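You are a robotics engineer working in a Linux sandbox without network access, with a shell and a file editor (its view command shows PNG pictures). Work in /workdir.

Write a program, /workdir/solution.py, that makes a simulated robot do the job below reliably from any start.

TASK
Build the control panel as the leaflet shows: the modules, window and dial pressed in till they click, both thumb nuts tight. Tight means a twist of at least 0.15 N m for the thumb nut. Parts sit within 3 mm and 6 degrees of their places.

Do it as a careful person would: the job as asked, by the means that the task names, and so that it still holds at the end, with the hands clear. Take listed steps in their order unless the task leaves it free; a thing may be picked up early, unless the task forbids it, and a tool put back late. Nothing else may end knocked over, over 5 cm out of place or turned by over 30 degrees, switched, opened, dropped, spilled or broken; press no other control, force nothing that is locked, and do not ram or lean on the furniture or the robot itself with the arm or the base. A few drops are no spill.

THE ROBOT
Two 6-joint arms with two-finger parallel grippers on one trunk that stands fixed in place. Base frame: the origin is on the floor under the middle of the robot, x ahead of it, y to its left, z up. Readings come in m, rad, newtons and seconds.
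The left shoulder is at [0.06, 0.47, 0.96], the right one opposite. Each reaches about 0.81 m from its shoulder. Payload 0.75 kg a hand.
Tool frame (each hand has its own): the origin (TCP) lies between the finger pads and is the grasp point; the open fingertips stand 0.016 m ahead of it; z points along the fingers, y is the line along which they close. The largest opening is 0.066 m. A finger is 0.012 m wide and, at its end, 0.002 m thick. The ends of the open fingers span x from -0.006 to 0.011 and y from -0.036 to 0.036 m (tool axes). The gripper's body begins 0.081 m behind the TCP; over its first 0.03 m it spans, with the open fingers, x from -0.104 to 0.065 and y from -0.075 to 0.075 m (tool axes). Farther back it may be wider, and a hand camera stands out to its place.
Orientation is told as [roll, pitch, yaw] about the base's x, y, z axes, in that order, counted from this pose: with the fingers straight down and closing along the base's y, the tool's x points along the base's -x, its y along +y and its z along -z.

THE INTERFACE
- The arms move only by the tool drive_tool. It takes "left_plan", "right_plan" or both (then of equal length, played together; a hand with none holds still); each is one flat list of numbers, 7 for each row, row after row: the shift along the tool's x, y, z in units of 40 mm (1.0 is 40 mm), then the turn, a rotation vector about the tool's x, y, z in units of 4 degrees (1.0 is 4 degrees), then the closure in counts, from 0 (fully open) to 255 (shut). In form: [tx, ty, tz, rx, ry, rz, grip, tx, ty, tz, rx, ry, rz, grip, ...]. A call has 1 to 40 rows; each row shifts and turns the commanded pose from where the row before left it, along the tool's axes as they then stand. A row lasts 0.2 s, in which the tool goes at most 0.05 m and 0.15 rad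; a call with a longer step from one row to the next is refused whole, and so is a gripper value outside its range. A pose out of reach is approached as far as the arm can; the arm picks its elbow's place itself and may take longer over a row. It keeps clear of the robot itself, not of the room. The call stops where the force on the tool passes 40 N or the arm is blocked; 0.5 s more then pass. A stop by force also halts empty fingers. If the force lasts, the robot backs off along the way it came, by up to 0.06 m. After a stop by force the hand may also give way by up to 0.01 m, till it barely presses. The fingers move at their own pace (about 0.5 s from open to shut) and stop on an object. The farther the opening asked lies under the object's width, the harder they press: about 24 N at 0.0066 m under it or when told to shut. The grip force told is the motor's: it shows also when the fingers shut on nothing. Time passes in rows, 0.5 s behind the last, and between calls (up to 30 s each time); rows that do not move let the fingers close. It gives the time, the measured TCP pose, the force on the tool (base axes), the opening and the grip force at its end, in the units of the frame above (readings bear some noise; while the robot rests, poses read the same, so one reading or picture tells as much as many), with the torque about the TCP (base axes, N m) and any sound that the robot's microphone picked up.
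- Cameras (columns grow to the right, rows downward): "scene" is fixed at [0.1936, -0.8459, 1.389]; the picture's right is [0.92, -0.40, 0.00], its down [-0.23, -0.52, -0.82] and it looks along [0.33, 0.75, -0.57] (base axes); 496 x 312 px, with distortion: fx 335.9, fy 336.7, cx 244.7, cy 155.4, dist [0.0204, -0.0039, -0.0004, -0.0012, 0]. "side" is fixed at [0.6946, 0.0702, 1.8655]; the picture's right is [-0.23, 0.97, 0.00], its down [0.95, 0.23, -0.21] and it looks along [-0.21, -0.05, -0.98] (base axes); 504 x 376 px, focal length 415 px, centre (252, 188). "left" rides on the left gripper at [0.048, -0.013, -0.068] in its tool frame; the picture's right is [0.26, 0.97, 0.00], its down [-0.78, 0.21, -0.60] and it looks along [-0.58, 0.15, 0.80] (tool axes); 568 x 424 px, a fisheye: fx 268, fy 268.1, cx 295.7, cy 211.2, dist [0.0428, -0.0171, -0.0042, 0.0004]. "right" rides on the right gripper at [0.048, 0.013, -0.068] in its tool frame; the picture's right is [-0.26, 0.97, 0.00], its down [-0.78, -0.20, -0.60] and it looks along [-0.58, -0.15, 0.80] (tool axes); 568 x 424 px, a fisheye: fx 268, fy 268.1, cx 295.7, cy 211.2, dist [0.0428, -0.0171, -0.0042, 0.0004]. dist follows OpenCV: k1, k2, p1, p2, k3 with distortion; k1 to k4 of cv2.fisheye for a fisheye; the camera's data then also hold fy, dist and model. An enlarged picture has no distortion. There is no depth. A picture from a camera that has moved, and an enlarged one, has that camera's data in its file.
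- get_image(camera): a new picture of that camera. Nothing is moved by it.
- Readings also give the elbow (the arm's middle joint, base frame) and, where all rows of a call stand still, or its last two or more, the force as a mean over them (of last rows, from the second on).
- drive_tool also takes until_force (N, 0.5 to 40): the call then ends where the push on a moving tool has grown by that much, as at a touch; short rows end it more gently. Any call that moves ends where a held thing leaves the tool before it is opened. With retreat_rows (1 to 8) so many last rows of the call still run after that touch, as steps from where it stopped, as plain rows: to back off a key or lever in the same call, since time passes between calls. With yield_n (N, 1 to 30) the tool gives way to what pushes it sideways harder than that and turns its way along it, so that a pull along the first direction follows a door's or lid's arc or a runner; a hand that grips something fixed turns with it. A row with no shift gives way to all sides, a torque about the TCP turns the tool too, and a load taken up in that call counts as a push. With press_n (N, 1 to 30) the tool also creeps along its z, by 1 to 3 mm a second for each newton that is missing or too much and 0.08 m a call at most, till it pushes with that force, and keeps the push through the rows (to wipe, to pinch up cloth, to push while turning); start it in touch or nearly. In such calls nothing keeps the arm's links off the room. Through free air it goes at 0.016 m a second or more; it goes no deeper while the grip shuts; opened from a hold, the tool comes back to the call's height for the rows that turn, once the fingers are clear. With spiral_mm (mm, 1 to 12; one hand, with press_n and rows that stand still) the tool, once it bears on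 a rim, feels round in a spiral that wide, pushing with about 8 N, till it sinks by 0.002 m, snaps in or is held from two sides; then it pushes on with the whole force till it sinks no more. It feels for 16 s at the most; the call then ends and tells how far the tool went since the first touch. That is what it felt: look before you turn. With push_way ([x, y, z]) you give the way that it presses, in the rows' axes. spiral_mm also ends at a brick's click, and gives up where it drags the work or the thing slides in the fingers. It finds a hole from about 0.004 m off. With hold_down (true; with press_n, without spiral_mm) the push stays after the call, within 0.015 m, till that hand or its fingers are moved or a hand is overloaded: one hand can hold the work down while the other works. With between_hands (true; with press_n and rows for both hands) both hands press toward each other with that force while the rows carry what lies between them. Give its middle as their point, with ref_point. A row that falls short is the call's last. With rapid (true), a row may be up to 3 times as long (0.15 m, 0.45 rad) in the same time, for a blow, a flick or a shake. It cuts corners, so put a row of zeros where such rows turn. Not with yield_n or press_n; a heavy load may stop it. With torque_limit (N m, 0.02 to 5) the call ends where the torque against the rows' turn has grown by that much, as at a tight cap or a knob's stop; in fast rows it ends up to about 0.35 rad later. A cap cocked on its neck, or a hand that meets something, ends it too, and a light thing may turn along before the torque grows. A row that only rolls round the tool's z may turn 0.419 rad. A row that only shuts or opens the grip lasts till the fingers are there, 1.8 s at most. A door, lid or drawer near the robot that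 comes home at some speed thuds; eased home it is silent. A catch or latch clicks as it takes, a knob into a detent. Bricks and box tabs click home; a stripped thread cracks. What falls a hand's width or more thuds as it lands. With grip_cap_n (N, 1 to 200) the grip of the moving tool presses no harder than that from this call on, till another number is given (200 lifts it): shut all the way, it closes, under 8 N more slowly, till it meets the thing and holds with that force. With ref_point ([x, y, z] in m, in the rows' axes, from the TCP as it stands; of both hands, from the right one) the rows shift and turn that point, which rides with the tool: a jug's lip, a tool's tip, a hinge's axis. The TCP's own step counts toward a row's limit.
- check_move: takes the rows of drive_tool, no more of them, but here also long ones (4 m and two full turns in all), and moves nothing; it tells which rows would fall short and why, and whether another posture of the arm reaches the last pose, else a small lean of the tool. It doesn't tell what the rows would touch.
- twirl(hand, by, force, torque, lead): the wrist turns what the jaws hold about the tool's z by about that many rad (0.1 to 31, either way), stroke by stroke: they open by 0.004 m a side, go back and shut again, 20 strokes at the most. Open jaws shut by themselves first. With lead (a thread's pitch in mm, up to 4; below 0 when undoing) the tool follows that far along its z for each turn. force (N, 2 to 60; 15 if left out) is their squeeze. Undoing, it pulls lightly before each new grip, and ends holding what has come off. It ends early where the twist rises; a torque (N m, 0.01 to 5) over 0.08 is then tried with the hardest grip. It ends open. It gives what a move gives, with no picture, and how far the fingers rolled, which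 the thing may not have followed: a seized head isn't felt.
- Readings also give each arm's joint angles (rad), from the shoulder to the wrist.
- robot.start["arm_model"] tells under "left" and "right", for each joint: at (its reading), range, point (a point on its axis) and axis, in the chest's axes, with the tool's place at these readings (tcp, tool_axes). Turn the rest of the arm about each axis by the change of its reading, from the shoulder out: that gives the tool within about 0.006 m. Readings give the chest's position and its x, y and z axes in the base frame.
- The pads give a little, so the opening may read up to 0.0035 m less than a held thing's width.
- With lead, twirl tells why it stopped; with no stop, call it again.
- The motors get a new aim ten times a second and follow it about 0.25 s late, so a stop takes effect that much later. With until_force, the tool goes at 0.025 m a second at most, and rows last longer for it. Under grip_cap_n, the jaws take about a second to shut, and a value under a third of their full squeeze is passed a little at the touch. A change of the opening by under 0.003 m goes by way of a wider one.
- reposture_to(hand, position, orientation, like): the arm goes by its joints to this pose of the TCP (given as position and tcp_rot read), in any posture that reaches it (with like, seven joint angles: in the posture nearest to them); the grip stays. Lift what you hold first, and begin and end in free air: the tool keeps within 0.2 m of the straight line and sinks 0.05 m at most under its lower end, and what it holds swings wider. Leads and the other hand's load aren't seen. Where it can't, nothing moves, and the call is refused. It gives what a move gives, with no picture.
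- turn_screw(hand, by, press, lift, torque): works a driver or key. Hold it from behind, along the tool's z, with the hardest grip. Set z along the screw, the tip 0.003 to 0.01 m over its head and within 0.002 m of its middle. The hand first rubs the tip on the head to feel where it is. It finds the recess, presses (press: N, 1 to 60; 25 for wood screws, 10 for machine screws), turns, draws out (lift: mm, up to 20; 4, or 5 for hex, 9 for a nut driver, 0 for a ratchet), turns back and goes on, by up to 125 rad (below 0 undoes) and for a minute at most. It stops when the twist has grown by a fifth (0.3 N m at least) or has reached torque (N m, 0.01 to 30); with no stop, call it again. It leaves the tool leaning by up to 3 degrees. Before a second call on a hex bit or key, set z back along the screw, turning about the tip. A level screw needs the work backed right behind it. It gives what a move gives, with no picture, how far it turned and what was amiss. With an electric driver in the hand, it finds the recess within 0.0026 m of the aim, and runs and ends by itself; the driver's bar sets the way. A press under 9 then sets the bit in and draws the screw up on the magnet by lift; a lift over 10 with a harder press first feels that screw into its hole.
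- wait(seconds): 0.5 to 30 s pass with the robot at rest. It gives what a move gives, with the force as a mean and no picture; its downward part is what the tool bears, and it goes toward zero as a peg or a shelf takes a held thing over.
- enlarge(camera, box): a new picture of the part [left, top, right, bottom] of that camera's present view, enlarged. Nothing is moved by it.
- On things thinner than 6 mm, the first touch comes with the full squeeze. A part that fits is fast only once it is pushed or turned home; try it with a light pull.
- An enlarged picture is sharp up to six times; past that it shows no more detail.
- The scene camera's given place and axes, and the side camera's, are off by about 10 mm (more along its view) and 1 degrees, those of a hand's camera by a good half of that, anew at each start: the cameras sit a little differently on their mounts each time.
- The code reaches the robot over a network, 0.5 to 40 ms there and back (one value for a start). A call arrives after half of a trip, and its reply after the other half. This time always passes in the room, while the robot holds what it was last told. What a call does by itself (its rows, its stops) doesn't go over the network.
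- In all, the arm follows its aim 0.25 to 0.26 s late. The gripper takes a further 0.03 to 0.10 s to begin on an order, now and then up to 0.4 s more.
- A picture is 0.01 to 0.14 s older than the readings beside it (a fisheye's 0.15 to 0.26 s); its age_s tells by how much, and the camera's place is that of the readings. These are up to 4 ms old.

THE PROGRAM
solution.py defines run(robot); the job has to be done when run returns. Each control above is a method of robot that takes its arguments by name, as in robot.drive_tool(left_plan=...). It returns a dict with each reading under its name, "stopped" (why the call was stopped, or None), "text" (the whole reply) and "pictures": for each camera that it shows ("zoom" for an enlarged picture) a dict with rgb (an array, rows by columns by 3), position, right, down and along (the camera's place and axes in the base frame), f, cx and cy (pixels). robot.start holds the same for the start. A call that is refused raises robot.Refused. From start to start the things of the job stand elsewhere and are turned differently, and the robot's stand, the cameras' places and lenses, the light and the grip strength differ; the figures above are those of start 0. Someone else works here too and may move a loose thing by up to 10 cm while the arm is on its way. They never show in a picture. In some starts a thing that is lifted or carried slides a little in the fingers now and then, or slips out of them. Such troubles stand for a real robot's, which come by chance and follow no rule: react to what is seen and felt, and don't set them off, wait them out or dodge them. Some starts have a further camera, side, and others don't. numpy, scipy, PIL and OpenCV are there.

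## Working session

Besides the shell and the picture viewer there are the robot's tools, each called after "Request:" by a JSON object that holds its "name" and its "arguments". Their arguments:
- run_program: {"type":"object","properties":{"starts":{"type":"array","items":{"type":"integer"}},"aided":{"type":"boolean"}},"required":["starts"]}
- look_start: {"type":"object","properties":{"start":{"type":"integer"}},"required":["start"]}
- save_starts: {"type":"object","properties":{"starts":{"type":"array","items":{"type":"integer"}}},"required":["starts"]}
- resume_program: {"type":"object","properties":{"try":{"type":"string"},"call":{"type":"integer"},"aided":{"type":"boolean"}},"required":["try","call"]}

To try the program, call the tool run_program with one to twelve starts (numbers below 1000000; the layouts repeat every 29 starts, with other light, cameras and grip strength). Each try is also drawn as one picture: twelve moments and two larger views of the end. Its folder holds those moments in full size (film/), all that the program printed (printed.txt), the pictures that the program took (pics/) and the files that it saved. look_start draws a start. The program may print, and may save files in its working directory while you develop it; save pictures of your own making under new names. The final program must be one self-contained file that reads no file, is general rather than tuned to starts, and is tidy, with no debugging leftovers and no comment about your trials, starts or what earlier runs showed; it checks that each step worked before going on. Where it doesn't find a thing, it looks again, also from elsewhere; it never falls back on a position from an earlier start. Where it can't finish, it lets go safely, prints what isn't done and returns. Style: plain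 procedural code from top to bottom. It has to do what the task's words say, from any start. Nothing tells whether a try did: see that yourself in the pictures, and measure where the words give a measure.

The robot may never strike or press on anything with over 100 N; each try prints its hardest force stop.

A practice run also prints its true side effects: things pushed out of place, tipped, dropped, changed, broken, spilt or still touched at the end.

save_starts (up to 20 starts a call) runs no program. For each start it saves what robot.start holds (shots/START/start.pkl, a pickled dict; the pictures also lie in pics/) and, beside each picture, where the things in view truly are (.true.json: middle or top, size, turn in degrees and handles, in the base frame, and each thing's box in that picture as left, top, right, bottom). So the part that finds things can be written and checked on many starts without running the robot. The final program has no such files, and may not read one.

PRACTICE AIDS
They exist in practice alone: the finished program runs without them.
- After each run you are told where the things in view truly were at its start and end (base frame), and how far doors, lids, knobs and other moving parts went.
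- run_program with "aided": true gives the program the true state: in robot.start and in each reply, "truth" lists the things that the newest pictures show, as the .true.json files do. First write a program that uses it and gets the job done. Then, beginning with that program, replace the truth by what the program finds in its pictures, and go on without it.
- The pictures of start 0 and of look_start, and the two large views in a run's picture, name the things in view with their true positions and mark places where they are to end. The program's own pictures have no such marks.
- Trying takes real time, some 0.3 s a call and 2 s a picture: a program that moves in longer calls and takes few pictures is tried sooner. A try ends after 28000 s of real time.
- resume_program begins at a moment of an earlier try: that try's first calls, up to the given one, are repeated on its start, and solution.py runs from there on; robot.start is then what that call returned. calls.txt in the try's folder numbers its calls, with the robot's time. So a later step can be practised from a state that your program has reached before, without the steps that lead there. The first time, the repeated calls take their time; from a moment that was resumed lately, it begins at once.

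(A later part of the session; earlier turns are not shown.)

Request:
{"name": "run_program", "arguments": {"starts": [2,4,5,8,9,11,14,15,16,17,20,1], "aided": true}}

```text
start 2: the program ran to its end; ended at 850 s after 600 calls; force stops 0; side effects: none; picture: runs/028_start2/film.png
truly, at the start (base frame, m): panel housing middle [0.557, -0.035, 0.771], turned -90.0 degrees; circuit board middle [0.427, 0.0, 0.767], turned 83.0 degrees; grey push button middle [0.563, 0.401, 0.764], turned -154.0 degrees; grey push button middle [0.569, 0.255, 0.764], turned 50.0 degrees; grey push button middle [0.352, 0.352, 0.764], turned 137.0 degrees; grey push button middle [0.423, 0.394, 0.764], turned 166.0 degrees; green push button middle [0.338, -0.016, 0.764], turned -42.0 degrees; red push button middle [0.623, 0.293, 0.764], turned -62.0 degrees; light ring middle [0.4, 0.447, 0.745], turned -97.0 degrees; fascia middle [0.633, -0.39, 0.761], turned 49.0 degrees; display module middle [0.379, 0.212, 0.758], turned 30.0 degrees; selector switch middle [0.555, 0.158, 0.767], turned 48.0 degrees; relay middle [0.493, 0.24, 0.757], turned 93.0 degrees; relay middle [0.516, 0.358, 0.757], turned 36.0 degrees; coding plug middle [0.615, 0.182, 0.757], turned 11.0 degrees; buzzer middle [0.502, 0.18, 0.756], turned -104.0 degrees
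truly, at the end (base frame, m): panel housing middle [0.534, -0.041, 0.771], turned -95.0 degrees; circuit board middle [0.533, -0.042, 0.766], turned -95.0 degrees; grey push button middle [0.563, 0.401, 0.764], turned -154.0 degrees; grey push button middle [0.51, -0.015, 0.774], turned -57.0 degrees; grey push button middle [0.352, 0.352, 0.764], turned 137.0 degrees; grey push button middle [0.423, 0.394, 0.764], turned 166.0 degrees; green push button middle [0.338, -0.016, 0.764], turned -42.0 degrees; red push button middle [0.623, 0.293, 0.764], turned -62.0 degrees; light ring middle [0.4, 0.447, 0.745], turned -97.0 degrees; fascia middle [0.633, -0.39, 0.761], turned 49.0 degrees; display module middle [0.379, 0.212, 0.758], turned 30.0 degrees; selector switch middle [0.541, 0.043, 0.777], turned 84.0 degrees; relay middle [0.426, -0.002, 0.757], turned -8.0 degrees; relay middle [0.516, 0.358, 0.757], turned 36.0 degrees; coding plug middle [0.494, -0.162, 0.767], turned -96.0 degrees; buzzer middle [0.502, 0.18, 0.756], turned -104.0 degrees

start 4: the program ran to its end; ended at 564 s after 437 calls; force stops 0; side effects: none; picture: runs/028_start4/film.png
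truly, at the start (base frame, m): panel housing middle [0.572, -0.025, 0.771], turned -92.0 degrees; circuit board middle [0.437, -0.016, 0.767], turned -92.0 degrees; grey push button middle [0.366, -0.008, 0.764], turned 170.0 degrees; grey push button middle [0.369, 0.042, 0.764], turned 118.0 degrees; grey push button middle [0.661, 0.294, 0.764], turned 94.0 degrees; grey push button middle [0.459, 0.244, 0.764], turned -112.0 degrees; green push button middle [0.634, 0.177, 0.764], turned -139.0 degrees; red push button middle [0.378, 0.291, 0.764], turned -97.0 degrees; light ring middle [0.451, 0.416, 0.754], turned 132.0 degrees; fascia middle [0.666, -0.37, 0.76], turned 167.0 degrees; display module middle [0.414, 0.215, 0.758], turned -92.0 degrees; selector switch middle [0.381, 0.37, 0.767], turned -102.0 degrees; relay middle [0.611, 0.322, 0.757], turned 55.0 degrees; relay middle [0.662, 0.263, 0.757], turned 167.0 degrees; coding plug middle [0.566, 0.369, 0.757], turned 104.0 degrees; buzzer middle [0.502, 0.417, 0.756], turned 74.0 degrees
truly, at the end (base frame, m): panel housing middle [0.527, -0.093, 0.771], turned -96.0 degrees; circuit board middle [0.527, -0.094, 0.766], turned -96.0 degrees; grey push button middle [0.504, -0.068, 0.774], turned -147.0 degrees; grey push button middle [0.369, 0.042, 0.764], turned 118.0 degrees; grey push button middle [0.661, 0.294, 0.764], turned 94.0 degrees; grey push button middle [0.459, 0.244, 0.764], turned -112.0 degrees; green push button middle [0.634, 0.177, 0.764], turned -139.0 degrees; red push button middle [0.378, 0.291, 0.764], turned -97.0 degrees; light ring middle [0.451, 0.416, 0.754], turned 132.0 degrees; fascia middle [0.666, -0.37, 0.76], turned 167.0 degrees; display module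 middle [0.414, 0.215, 0.758], turned -92.0 degrees; selector switch middle [0.535, -0.009, 0.777], turned 173.0 degrees; relay middle [0.611, 0.322, 0.757], turned 55.0 degrees; relay middle [0.662, 0.263, 0.757], turned 167.0 degrees; coding plug middle [0.487, -0.214, 0.767], turned 86.0 degrees; buzzer middle [0.502, 0.417, 0.756], turned 74.0 degrees

start 5: the program ran to its end; ended at 614 s after 490 calls; force stops 0; side effects: none; picture: runs/028_start5/film.png
truly, at the start (base frame, m): panel housing middle [0.503, -0.028, 0.771], turned -92.0 degrees; circuit board middle [0.385, -0.032, 0.767], turned 86.0 degrees; grey push button middle [0.528, 0.253, 0.764], turned -95.0 degrees; grey push button middle [0.354, 0.274, 0.764], turned -33.0 degrees; grey push button middle [0.637, 0.23, 0.764], turned -146.0 degrees; grey push button middle [0.582, -0.059, 0.764], turned 94.0 degrees; green push button middle [0.576, 0.245, 0.764], turned 113.0 degrees; red push button middle [0.33, 0.308, 0.764], turned 81.0 degrees; light ring middle [0.44, 0.164, 0.754], turned 179.0 degrees; fascia middle [0.46, -0.275, 0.764], turned -2.0 degrees; display module middle [0.452, 0.327, 0.758], turned 51.0 degrees; selector switch middle [0.394, 0.229, 0.767], turned -27.0 degrees; relay middle [0.446, 0.398, 0.757], turned 21.0 degrees; relay middle [0.491, 0.418, 0.757], turned 59.0 degrees; coding plug middle [0.399, 0.412, 0.757], turned 14.0 degrees; buzzer middle [0.356, 0.383, 0.756], turned 85.0 degrees
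truly, at the end (base frame, m): panel housing middle [0.508, -0.004, 0.771], turned -89.0 degrees; circuit board middle [0.508, -0.004, 0.766], turned -89.0 degrees; grey push button middle [0.528, 0.253, 0.764], turned -95.0 degrees; grey push button middle [0.354, 0.274, 0.764], turned -33.0 degrees; grey push button middle [0.637, 0.23, 0.764], turned -146.0 degrees; grey push button middle [0.483, 0.019, 0.774], turned 152.0 degrees; green push button middle [0.576, 0.245, 0.764], turned 113.0 degrees; red push button middle [0.33, 0.308, 0.764], turned 81.0 degrees; light ring middle [0.439, 0.164, 0.754], turned 179.0 degrees; fascia middle [0.46, -0.275, 0.764], turned -2.0 degrees; display module middle [0.452, 0.327, 0.758], turned 51.0 degrees; selector switch middle [0.507, 0.081, 0.777], turned -88.0 degrees; relay middle [0.534, 0.118, 0.767], turned 91.0 degrees; relay middle [0.491, 0.418, 0.757], turned 59.0 degrees; coding plug middle [0.482, -0.128, 0.767], turned -88.0 degrees; buzzer middle [0.356, 0.383, 0.756], turned 85.0 degrees

start 8: the program ran to its end; ended at 244 s after 134 calls; force stops 0; side effects: none; picture: runs/028_start8/film.png
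truly, at the start (base frame, m): panel housing middle [0.557, -0.035, 0.771], turned -90.0 degrees; circuit board middle [0.441, -0.005, 0.767], turned -89.0 degrees; grey push button middle [0.567, 0.296, 0.764], turned 48.0 degrees; grey push button middle [0.652, 0.067, 0.764], turned -135.0 degrees; grey push button middle [0.642, 0.358, 0.764], turned -150.0 degrees; grey push button middle [0.504, 0.313, 0.764], turned -4.0 degrees; green push button middle [0.522, 0.255, 0.764], turned 35.0 degrees; red push button middle [0.637, 0.281, 0.764], turned -69.0 degrees; light ring middle [0.584, 0.378, 0.754], turned 147.0 degrees; fascia middle [0.522, -0.283, 0.764], turned 0.0 degrees; display module middle [0.408, 0.392, 0.758], turned 169.0 degrees; selector switch middle [0.469, 0.304, 0.767], turned -96.0 degrees; relay middle [0.354, 0.097, 0.757], turned 119.0 degrees; relay middle [0.647, 0.129, 0.757], turned -47.0 degrees; coding plug middle [0.511, 0.428, 0.748], turned -37.0 degrees; buzzer middle [0.535, 0.348, 0.756], turned 79.0 degrees
truly, at the end (base frame, m): panel housing middle [0.571, -0.011, 0.771], turned -91.0 degrees; circuit board middle [0.37, -0.048, 0.764], turned -54.0 degrees; grey push button middle [0.567, 0.296, 0.764], turned 48.0 degrees; grey push button middle [0.652, 0.067, 0.764], turned -135.0 degrees; grey push button middle [0.642, 0.358, 0.764], turned -150.0 degrees; grey push button middle [0.504, 0.313, 0.764], turned -4.0 degrees; green push button middle [0.522, 0.255, 0.764], turned 35.0 degrees; red push button middle [0.637, 0.281, 0.764], turned -69.0 degrees; light ring middle [0.584, 0.378, 0.754], turned 147.0 degrees; fascia middle [0.522, -0.283, 0.764], turned 0.0 degrees; display module middle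 [0.408, 0.392, 0.758], turned 169.0 degrees; selector switch middle [0.469, 0.304, 0.767], turned -96.0 degrees; relay middle [0.354, 0.097, 0.757], turned 119.0 degrees; relay middle [0.647, 0.129, 0.757], turned -47.0 degrees; coding plug middle [0.511, 0.428, 0.748], turned -37.0 degrees; buzzer middle [0.535, 0.348, 0.756], turned 79.0 degrees

start 9: the program ran to its end; ended at 880 s after 690 calls; force stops 0; side effects: none; picture: runs/028_start9/film.png
truly, at the start (base frame, m): panel housing middle [0.507, -0.035, 0.771], turned -90.0 degrees; circuit board middle [0.364, -0.091, 0.767], turned 83.0 degrees; grey push button middle [0.592, -0.051, 0.764], turned -96.0 degrees; grey push button middle [0.599, 0.313, 0.764], turned 13.0 degrees; grey push button middle [0.369, 0.317, 0.764], turned 82.0 degrees; grey push button middle [0.292, 0.377, 0.764], turned -69.0 degrees; green push button middle [0.312, 0.241, 0.764], turned 69.0 degrees; red push button middle [0.59, 0.054, 0.764], turned -20.0 degrees; light ring middle [0.432, 0.286, 0.754], turned 118.0 degrees; fascia middle [0.614, -0.324, 0.76], turned -169.0 degrees; display module middle [0.373, 0.191, 0.758], turned -74.0 degrees; selector switch middle [0.515, 0.437, 0.762], turned 60.0 degrees; relay middle [0.585, 0.214, 0.757], turned 51.0 degrees; relay middle [0.31, 0.286, 0.757], turned -88.0 degrees; coding plug middle [0.567, 0.257, 0.757], turned 52.0 degrees; buzzer middle [0.598, 0.256, 0.756], turned -93.0 degrees
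truly, at the end (base frame, m): panel housing middle [0.516, -0.028, 0.771], turned -79.0 degrees; circuit board middle [0.515, -0.029, 0.766], turned -79.0 degrees; grey push button middle [0.486, -0.01, 0.774], turned -134.0 degrees; grey push button middle [0.599, 0.313, 0.764], turned 13.0 degrees; grey push button middle [0.369, 0.317, 0.764], turned 82.0 degrees; grey push button middle [0.292, 0.377, 0.764], turned -69.0 degrees; green push button middle [0.312, 0.241, 0.764], turned 69.0 degrees; red push button middle [0.59, 0.054, 0.764], turned -20.0 degrees; light ring middle [0.432, 0.286, 0.754], turned 118.0 degrees; fascia middle [0.614, -0.324, 0.76], turned -169.0 degrees; display module middle [0.373, 0.191, 0.758], turned -74.0 degrees; selector switch middle [0.499, 0.055, 0.778], turned 11.0 degrees; relay middle [0.519, 0.096, 0.767], turned 100.0 degrees; relay middle [0.31, 0.286, 0.757], turned -88.0 degrees; coding plug middle [0.511, -0.156, 0.767], turned -79.0 degrees; buzzer middle [0.598, 0.256, 0.756], turned -93.0 degrees

start 11: the program ran to its end; ended at 450 s after 311 calls; force stops 0; side effects: none; picture: runs/028_start11/film.png
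truly, at the start (base frame, m): panel housing middle [0.536, -0.01, 0.771], turned -93.0 degrees; circuit board middle [0.401, 0.002, 0.767], turned -93.0 degrees; grey push button middle [0.639, 0.19, 0.764], turned -85.0 degrees; grey push button middle [0.631, 0.305, 0.764], turned 93.0 degrees; grey push button middle [0.473, 0.425, 0.764], turned -47.0 degrees; grey push button middle [0.63, 0.068, 0.764], turned 100.0 degrees; green push button middle [0.546, 0.165, 0.764], turned -30.0 degrees; red push button middle [0.34, 0.282, 0.764], turned 142.0 degrees; light ring middle [0.656, 0.355, 0.754], turned -49.0 degrees; fascia middle [0.489, -0.256, 0.764], turned -3.0 degrees; display module middle [0.554, 0.449, 0.756], turned -48.0 degrees; selector switch middle [0.417, 0.306, 0.767], turned 2.0 degrees; relay middle [0.585, 0.371, 0.757], turned -14.0 degrees; relay middle [0.33, 0.114, 0.757], turned 67.0 degrees; coding plug middle [0.515, 0.325, 0.757], turned 126.0 degrees; buzzer middle [0.386, 0.429, 0.756], turned 136.0 degrees
truly, at the end (base frame, m): panel housing middle [0.49, -0.048, 0.771], turned -93.0 degrees; circuit board middle [0.49, -0.047, 0.766], turned -93.0 degrees; grey push button middle [0.639, 0.19, 0.764], turned -85.0 degrees; grey push button middle [0.631, 0.305, 0.764], turned 93.0 degrees; grey push button middle [0.473, 0.425, 0.764], turned -47.0 degrees; grey push button middle [0.63, 0.068, 0.764], turned 100.0 degrees; green push button middle [0.545, 0.165, 0.764], turned -30.0 degrees; red push button middle [0.34, 0.282, 0.764], turned 142.0 degrees; light ring middle [0.656, 0.355, 0.754], turned -49.0 degrees; fascia middle [0.489, -0.257, 0.764], turned -3.0 degrees; display module middle [0.554, 0.449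, 0.756], turned -48.0 degrees; selector switch middle [0.494, 0.038, 0.777], turned -95.0 degrees; relay middle [0.585, 0.371, 0.757], turned -14.0 degrees; relay middle [0.328, 0.114, 0.757], turned 70.0 degrees; coding plug middle [0.364, -0.14, 0.757], turned 141.0 degrees; buzzer middle [0.385, 0.429, 0.756], turned 136.0 degrees

start 14: the program ran to its end; ended at 162 s after 85 calls; force stops 0; side effects: none; picture: runs/028_start14/film.png
truly, at the start (base frame, m): panel housing middle [0.58, -0.028, 0.771], turned -91.0 degrees; circuit board middle [0.445, -0.022, 0.767], turned -91.0 degrees; grey push button middle [0.448, 0.212, 0.764], turned -47.0 degrees; grey push button middle [0.446, 0.256, 0.764], turned 42.0 degrees; grey push button middle [0.433, 0.299, 0.764], turned -43.0 degrees; grey push button middle [0.466, 0.152, 0.764], turned 5.0 degrees; green push button middle [0.461, 0.383, 0.764], turned 98.0 degrees; red push button middle [0.557, 0.388, 0.764], turned 103.0 degrees; light ring middle [0.684, 0.35, 0.754], turned 79.0 degrees; fascia middle [0.622, -0.39, 0.759], turned 94.0 degrees; display module middle [0.401, 0.167, 0.758], turned 169.0 degrees; selector switch middle [0.629, 0.413, 0.767], turned -142.0 degrees; relay middle [0.589, 0.216, 0.757], turned 93.0 degrees; relay middle [0.367, 0.303, 0.757], turned -122.0 degrees; coding plug middle [0.472, 0.418, 0.757], turned 74.0 degrees; buzzer middle [0.625, 0.315, 0.756], turned 143.0 degrees
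truly, at the end (base frame, m): panel housing middle [0.58, -0.028, 0.771], turned -91.0 degrees; circuit board middle [0.445, -0.022, 0.767], turned -91.0 degrees; grey push button middle [0.448, 0.212, 0.764], turned -47.0 degrees; grey push button middle [0.446, 0.256, 0.764], turned 42.0 degrees; grey push button middle [0.433, 0.299, 0.764], turned -43.0 degrees; grey push button middle [0.466, 0.152, 0.764], turned 5.0 degrees; green push button middle [0.461, 0.383, 0.764], turned 98.0 degrees; red push button middle [0.557, 0.388, 0.764], turned 103.0 degrees; light ring middle [0.684, 0.35, 0.754], turned 79.0 degrees; fascia middle [0.622, -0.39, 0.759], turned 94.0 degrees; display module middle [0.401, 0.167, 0.758], turned 169.0 degrees; selector switch middle [0.629, 0.413, 0.767], turned -142.0 degrees; relay middle [0.589, 0.216, 0.757], turned 93.0 degrees; relay middle [0.367, 0.303, 0.757], turned -122.0 degrees; coding plug middle [0.472, 0.418, 0.757], turned 74.0 degrees; buzzer middle [0.625, 0.315, 0.756], turned 143.0 degrees

start 15: the program ran to its end; ended at 449 s after 330 calls; force stops 0; side effects: none; picture: runs/028_start15/film.png
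truly, at the start (base frame, m): panel housing middle [0.507, -0.085, 0.771], turned -90.0 degrees; circuit board middle [0.372, -0.08, 0.767], turned -90.0 degrees; grey push button middle [0.604, -0.087, 0.764], turned -85.0 degrees; grey push button middle [0.441, 0.27, 0.764], turned 19.0 degrees; grey push button middle [0.382, 0.107, 0.764], turned 75.0 degrees; grey push button middle [0.58, 0.033, 0.764], turned -24.0 degrees; green push button middle [0.365, 0.308, 0.764], turned -100.0 degrees; red push button middle [0.585, 0.186, 0.764], turned 74.0 degrees; light ring middle [0.449, 0.339, 0.754], turned 64.0 degrees; fascia middle [0.472, -0.333, 0.764], turned 0.0 degrees; display module middle [0.338, 0.198, 0.758], turned -30.0 degrees; selector switch middle [0.521, 0.332, 0.767], turned -131.0 degrees; relay middle [0.504, 0.113, 0.757], turned 79.0 degrees; relay middle [0.321, 0.133, 0.757], turned -92.0 degrees; coding plug middle [0.392, 0.421, 0.748], turned 87.0 degrees; buzzer middle [0.295, 0.067, 0.756], turned 168.0 degrees
truly, at the end (base frame, m): panel housing middle [0.51, -0.085, 0.771], turned -89.0 degrees; circuit board middle [0.51, -0.086, 0.766], turned -89.0 degrees; grey push button middle [0.484, -0.063, 0.774], turned -145.0 degrees; grey push button middle [0.441, 0.27, 0.764], turned 19.0 degrees; grey push button middle [0.382, 0.107, 0.764], turned 75.0 degrees; grey push button middle [0.58, 0.033, 0.764], turned -24.0 degrees; green push button middle [0.365, 0.308, 0.764], turned -100.0 degrees; red push button middle [0.585, 0.186, 0.764], turned 74.0 degrees; light ring middle [0.449, 0.339, 0.754], turned 64.0 degrees; fascia middle [0.472, -0.333, 0.764], turned 0.0 degrees; display module middle [0.338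, 0.198, 0.758], turned -30.0 degrees; selector switch middle [0.508, -0.001, 0.777], turned -90.0 degrees; relay middle [0.504, 0.113, 0.757], turned 79.0 degrees; relay middle [0.321, 0.133, 0.757], turned -92.0 degrees; coding plug middle [0.484, -0.21, 0.767], turned 90.0 degrees; buzzer middle [0.295, 0.067, 0.756], turned 168.0 degrees

start 16: the program ran to its end; ended at 451 s after 333 calls; force stops 0; side effects: none; picture: runs/028_start16/film.png
truly, at the start (base frame, m): panel housing middle [0.525, -0.011, 0.771], turned -93.0 degrees; circuit board middle [0.373, -0.065, 0.767], turned -93.0 degrees; grey push button middle [0.619, 0.025, 0.764], turned 128.0 degrees; grey push button middle [0.422, 0.314, 0.764], turned 172.0 degrees; grey push button middle [0.612, 0.346, 0.764], turned -97.0 degrees; grey push button middle [0.427, 0.281, 0.764], turned 172.0 degrees; green push button middle [0.417, 0.393, 0.764], turned -40.0 degrees; red push button middle [0.63, 0.089, 0.764], turned 4.0 degrees; light ring middle [0.483, 0.398, 0.754], turned 45.0 degrees; fascia middle [0.632, -0.347, 0.763], turned -28.0 degrees; display module middle [0.404, 0.132, 0.758], turned -171.0 degrees; selector switch middle [0.351, 0.375, 0.767], turned -31.0 degrees; relay middle [0.403, 0.248, 0.757], turned -115.0 degrees; relay middle [0.326, 0.324, 0.757], turned 74.0 degrees; coding plug middle [0.386, 0.441, 0.757], turned 1.0 degrees; buzzer middle [0.638, 0.296, 0.756], turned 62.0 degrees
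truly, at the end (base frame, m): panel housing middle [0.516, 0.003, 0.771], turned -80.0 degrees; circuit board middle [0.516, 0.003, 0.766], turned -80.0 degrees; grey push button middle [0.619, 0.025, 0.764], turned 128.0 degrees; grey push button middle [0.422, 0.314, 0.764], turned 172.0 degrees; grey push button middle [0.612, 0.346, 0.764], turned -97.0 degrees; grey push button middle [0.427, 0.281, 0.764], turned 172.0 degrees; green push button middle [0.417, 0.393, 0.764], turned -40.0 degrees; red push button middle [0.63, 0.089, 0.764], turned 4.0 degrees; light ring middle [0.483, 0.398, 0.754], turned 45.0 degrees; fascia middle [0.632, -0.347, 0.763], turned -28.0 degrees; display module middle [0.401, 0.131, 0.758], turned -172.0 degrees; selector switch middle [0.501, 0.087, 0.777], turned 9.0 degrees; relay middle [0.521, 0.128, 0.767], turned 100.0 degrees; relay middle [0.326, 0.324, 0.757], turned 74.0 degrees; coding plug middle [0.509, -0.124, 0.767], turned -79.0 degrees; buzzer middle [0.638, 0.296, 0.756], turned 62.0 degrees

start 17: the program ran to its end; ended at 811 s after 638 calls; force stops 0; side effects: none; picture: runs/028_start17/film.png
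truly, at the start (base frame, m): panel housing middle [0.507, -0.185, 0.771], turned -90.0 degrees; circuit board middle [0.352, -0.184, 0.767], turned 95.0 degrees; grey push button middle [0.405, 0.219, 0.764], turned -172.0 degrees; grey push button middle [0.499, 0.261, 0.764], turned 16.0 degrees; grey push button middle [0.404, 0.059, 0.764], turned -15.0 degrees; grey push button middle [0.575, 0.073, 0.764], turned -69.0 degrees; green push button middle [0.285, 0.012, 0.764], turned -42.0 degrees; red push button middle [0.553, 0.279, 0.755], turned -19.0 degrees; light ring middle [0.512, 0.207, 0.754], turned -121.0 degrees; fascia middle [0.626, -0.536, 0.755], turned -119.0 degrees; display module middle [0.38, 0.007, 0.758], turned 15.0 degrees; selector switch middle [0.3, 0.206, 0.767], turned 124.0 degrees; relay middle [0.336, 0.126, 0.757], turned -44.0 degrees; relay middle [0.577, 0.155, 0.757], turned -98.0 degrees; coding plug middle [0.543, 0.001, 0.757], turned -49.0 degrees; buzzer middle [0.585, 0.197, 0.756], turned -119.0 degrees
truly, at the end (base frame, m): panel housing middle [0.521, -0.224, 0.771], turned -86.0 degrees; circuit board middle [0.521, -0.225, 0.766], turned -86.0 degrees; grey push button middle [0.405, 0.219, 0.764], turned -172.0 degrees; grey push button middle [0.499, 0.261, 0.764], turned 16.0 degrees; grey push button middle [0.495, -0.203, 0.774], turned -22.0 degrees; grey push button middle [0.575, 0.073, 0.764], turned -69.0 degrees; green push button middle [0.285, 0.012, 0.764], turned -42.0 degrees; red push button middle [0.553, 0.279, 0.755], turned -19.0 degrees; light ring middle [0.512, 0.207, 0.754], turned -121.0 degrees; fascia middle [0.626, -0.536, 0.755], turned -119.0 degrees; display module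 middle [0.38, 0.007, 0.758], turned 15.0 degrees; selector switch middle [0.516, -0.14, 0.778], turned 94.0 degrees; relay middle [0.336, 0.126, 0.757], turned -44.0 degrees; relay middle [0.54, -0.102, 0.768], turned 94.0 degrees; coding plug middle [0.502, -0.35, 0.767], turned -88.0 degrees; buzzer middle [0.585, 0.197, 0.756], turned -119.0 degrees

start 20: the program ran to its end; ended at 707 s after 530 calls; force stops 0; side effects: none; picture: runs/028_start20/film.png
truly, at the start (base frame, m): panel housing middle [0.557, -0.035, 0.771], turned -90.0 degrees; circuit board middle [0.403, -0.097, 0.767], turned 101.0 degrees; grey push button middle [0.636, 0.338, 0.764], turned 68.0 degrees; grey push button middle [0.385, 0.407, 0.764], turned 92.0 degrees; grey push button middle [0.442, 0.142, 0.764], turned -130.0 degrees; grey push button middle [0.485, 0.408, 0.764], turned -57.0 degrees; green push button middle [0.551, 0.153, 0.764], turned -130.0 degrees; red push button middle [0.342, 0.193, 0.764], turned 41.0 degrees; light ring middle [0.571, 0.321, 0.754], turned 36.0 degrees; fascia middle [0.65, -0.433, 0.758], turned -76.0 degrees; display module middle [0.434, 0.218, 0.758], turned -166.0 degrees; selector switch middle [0.539, 0.43, 0.762], turned -84.0 degrees; relay middle [0.504, 0.22, 0.757], turned 112.0 degrees; relay middle [0.452, 0.262, 0.757], turned -2.0 degrees; coding plug middle [0.605, 0.264, 0.757], turned 158.0 degrees; buzzer middle [0.436, 0.294, 0.756], turned 120.0 degrees
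truly, at the end (base frame, m): panel housing middle [0.539, -0.056, 0.771], turned -92.0 degrees; circuit board middle [0.539, -0.056, 0.766], turned -92.0 degrees; grey push button middle [0.636, 0.338, 0.764], turned 68.0 degrees; grey push button middle [0.385, 0.407, 0.764], turned 92.0 degrees; grey push button middle [0.514, -0.031, 0.774], turned 132.0 degrees; grey push button middle [0.485, 0.408, 0.764], turned -57.0 degrees; green push button middle [0.551, 0.153, 0.764], turned -130.0 degrees; red push button middle [0.342, 0.193, 0.764], turned 41.0 degrees; light ring middle [0.571, 0.321, 0.754], turned 36.0 degrees; fascia middle [0.65, -0.433, 0.758], turned -76.0 degrees; display module middle [0.434, 0.218, 0.758], turned -166.0 degrees; selector switch middle [0.541, 0.029, 0.777], turned 178.0 degrees; relay middle [0.398, -0.032, 0.757], turned -7.0 degrees; relay middle [0.452, 0.262, 0.757], turned -2.0 degrees; coding plug middle [0.507, -0.179, 0.767], turned 87.0 degrees; buzzer middle [0.436, 0.294, 0.756], turned 120.0 degrees

start 1: the program ran to its end; ended at 163 s after 85 calls; force stops 0; side effects: none; picture: runs/028_start1/film.png
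truly, at the start (base frame, m): panel housing middle [0.584, -0.002, 0.771], turned 89.0 degrees; circuit board middle [0.422, -0.03, 0.767], turned -90.0 degrees; grey push button middle [0.61, 0.194, 0.764], turned 119.0 degrees; grey push button middle [0.369, 0.274, 0.764], turned -46.0 degrees; grey push button middle [0.417, 0.253, 0.764], turned 50.0 degrees; grey push button middle [0.674, 0.267, 0.764], turned -35.0 degrees; green push button middle [0.667, 0.33, 0.764], turned -112.0 degrees; red push button middle [0.339, 0.113, 0.764], turned -12.0 degrees; light ring middle [0.618, 0.306, 0.754], turned -3.0 degrees; fascia middle [0.595, -0.362, 0.755], turned -90.0 degrees; display module middle [0.588, 0.398, 0.758], turned 94.0 degrees; selector switch middle [0.474, 0.47, 0.758], turned -33.0 degrees; relay middle [0.497, 0.1, 0.757], turned -96.0 degrees; relay middle [0.398, 0.404, 0.757], turned -155.0 degrees; coding plug middle [0.487, 0.141, 0.757], turned 66.0 degrees; buzzer middle [0.475, 0.403, 0.756], turned -10.0 degrees
truly, at the end (base frame, m): panel housing middle [0.584, -0.002, 0.771], turned 89.0 degrees; circuit board middle [0.422, -0.03, 0.767], turned -90.0 degrees; grey push button middle [0.61, 0.194, 0.764], turned 119.0 degrees; grey push button middle [0.369, 0.274, 0.764], turned -46.0 degrees; grey push button middle [0.417, 0.253, 0.764], turned 50.0 degrees; grey push button middle [0.674, 0.267, 0.764], turned -35.0 degrees; green push button middle [0.667, 0.33, 0.764], turned -112.0 degrees; red push button middle [0.339, 0.113, 0.764], turned -12.0 degrees; light ring middle [0.618, 0.306, 0.754], turned -3.0 degrees; fascia middle [0.595, -0.362, 0.755], turned -90.0 degrees; display module middle [0.588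, 0.398, 0.758], turned 94.0 degrees; selector switch middle [0.474, 0.47, 0.758], turned -33.0 degrees; relay middle [0.497, 0.1, 0.757], turned -96.0 degrees; relay middle [0.398, 0.404, 0.757], turned -155.0 degrees; coding plug middle [0.487, 0.141, 0.757], turned 66.0 degrees; buzzer middle [0.475, 0.403, 0.756], turned -10.0 degrees
```

```bash
cd /workdir; ls; wc -l src/*; nproc
```

```text
build.sh
dev
ins.py
mkres.py
n.sh
pics
res.py
runs
s.py
sh.py
shots
solution.py
src
start0
tmp
v.py
    66 src/00_head.py
   134 src/10_shapes.py
   129 src/20_parts.py
   166 src/30_vision.py
   179 src/35_finding.py
   167 src/40_arms.py
   207 src/45_planning.py
   192 src/50_looking.py
   298 src/60_knowing.py
   330 src/70_handling.py
    77 src/75_nuts.py
   150 src/80_job.py
  2095 total
2
```

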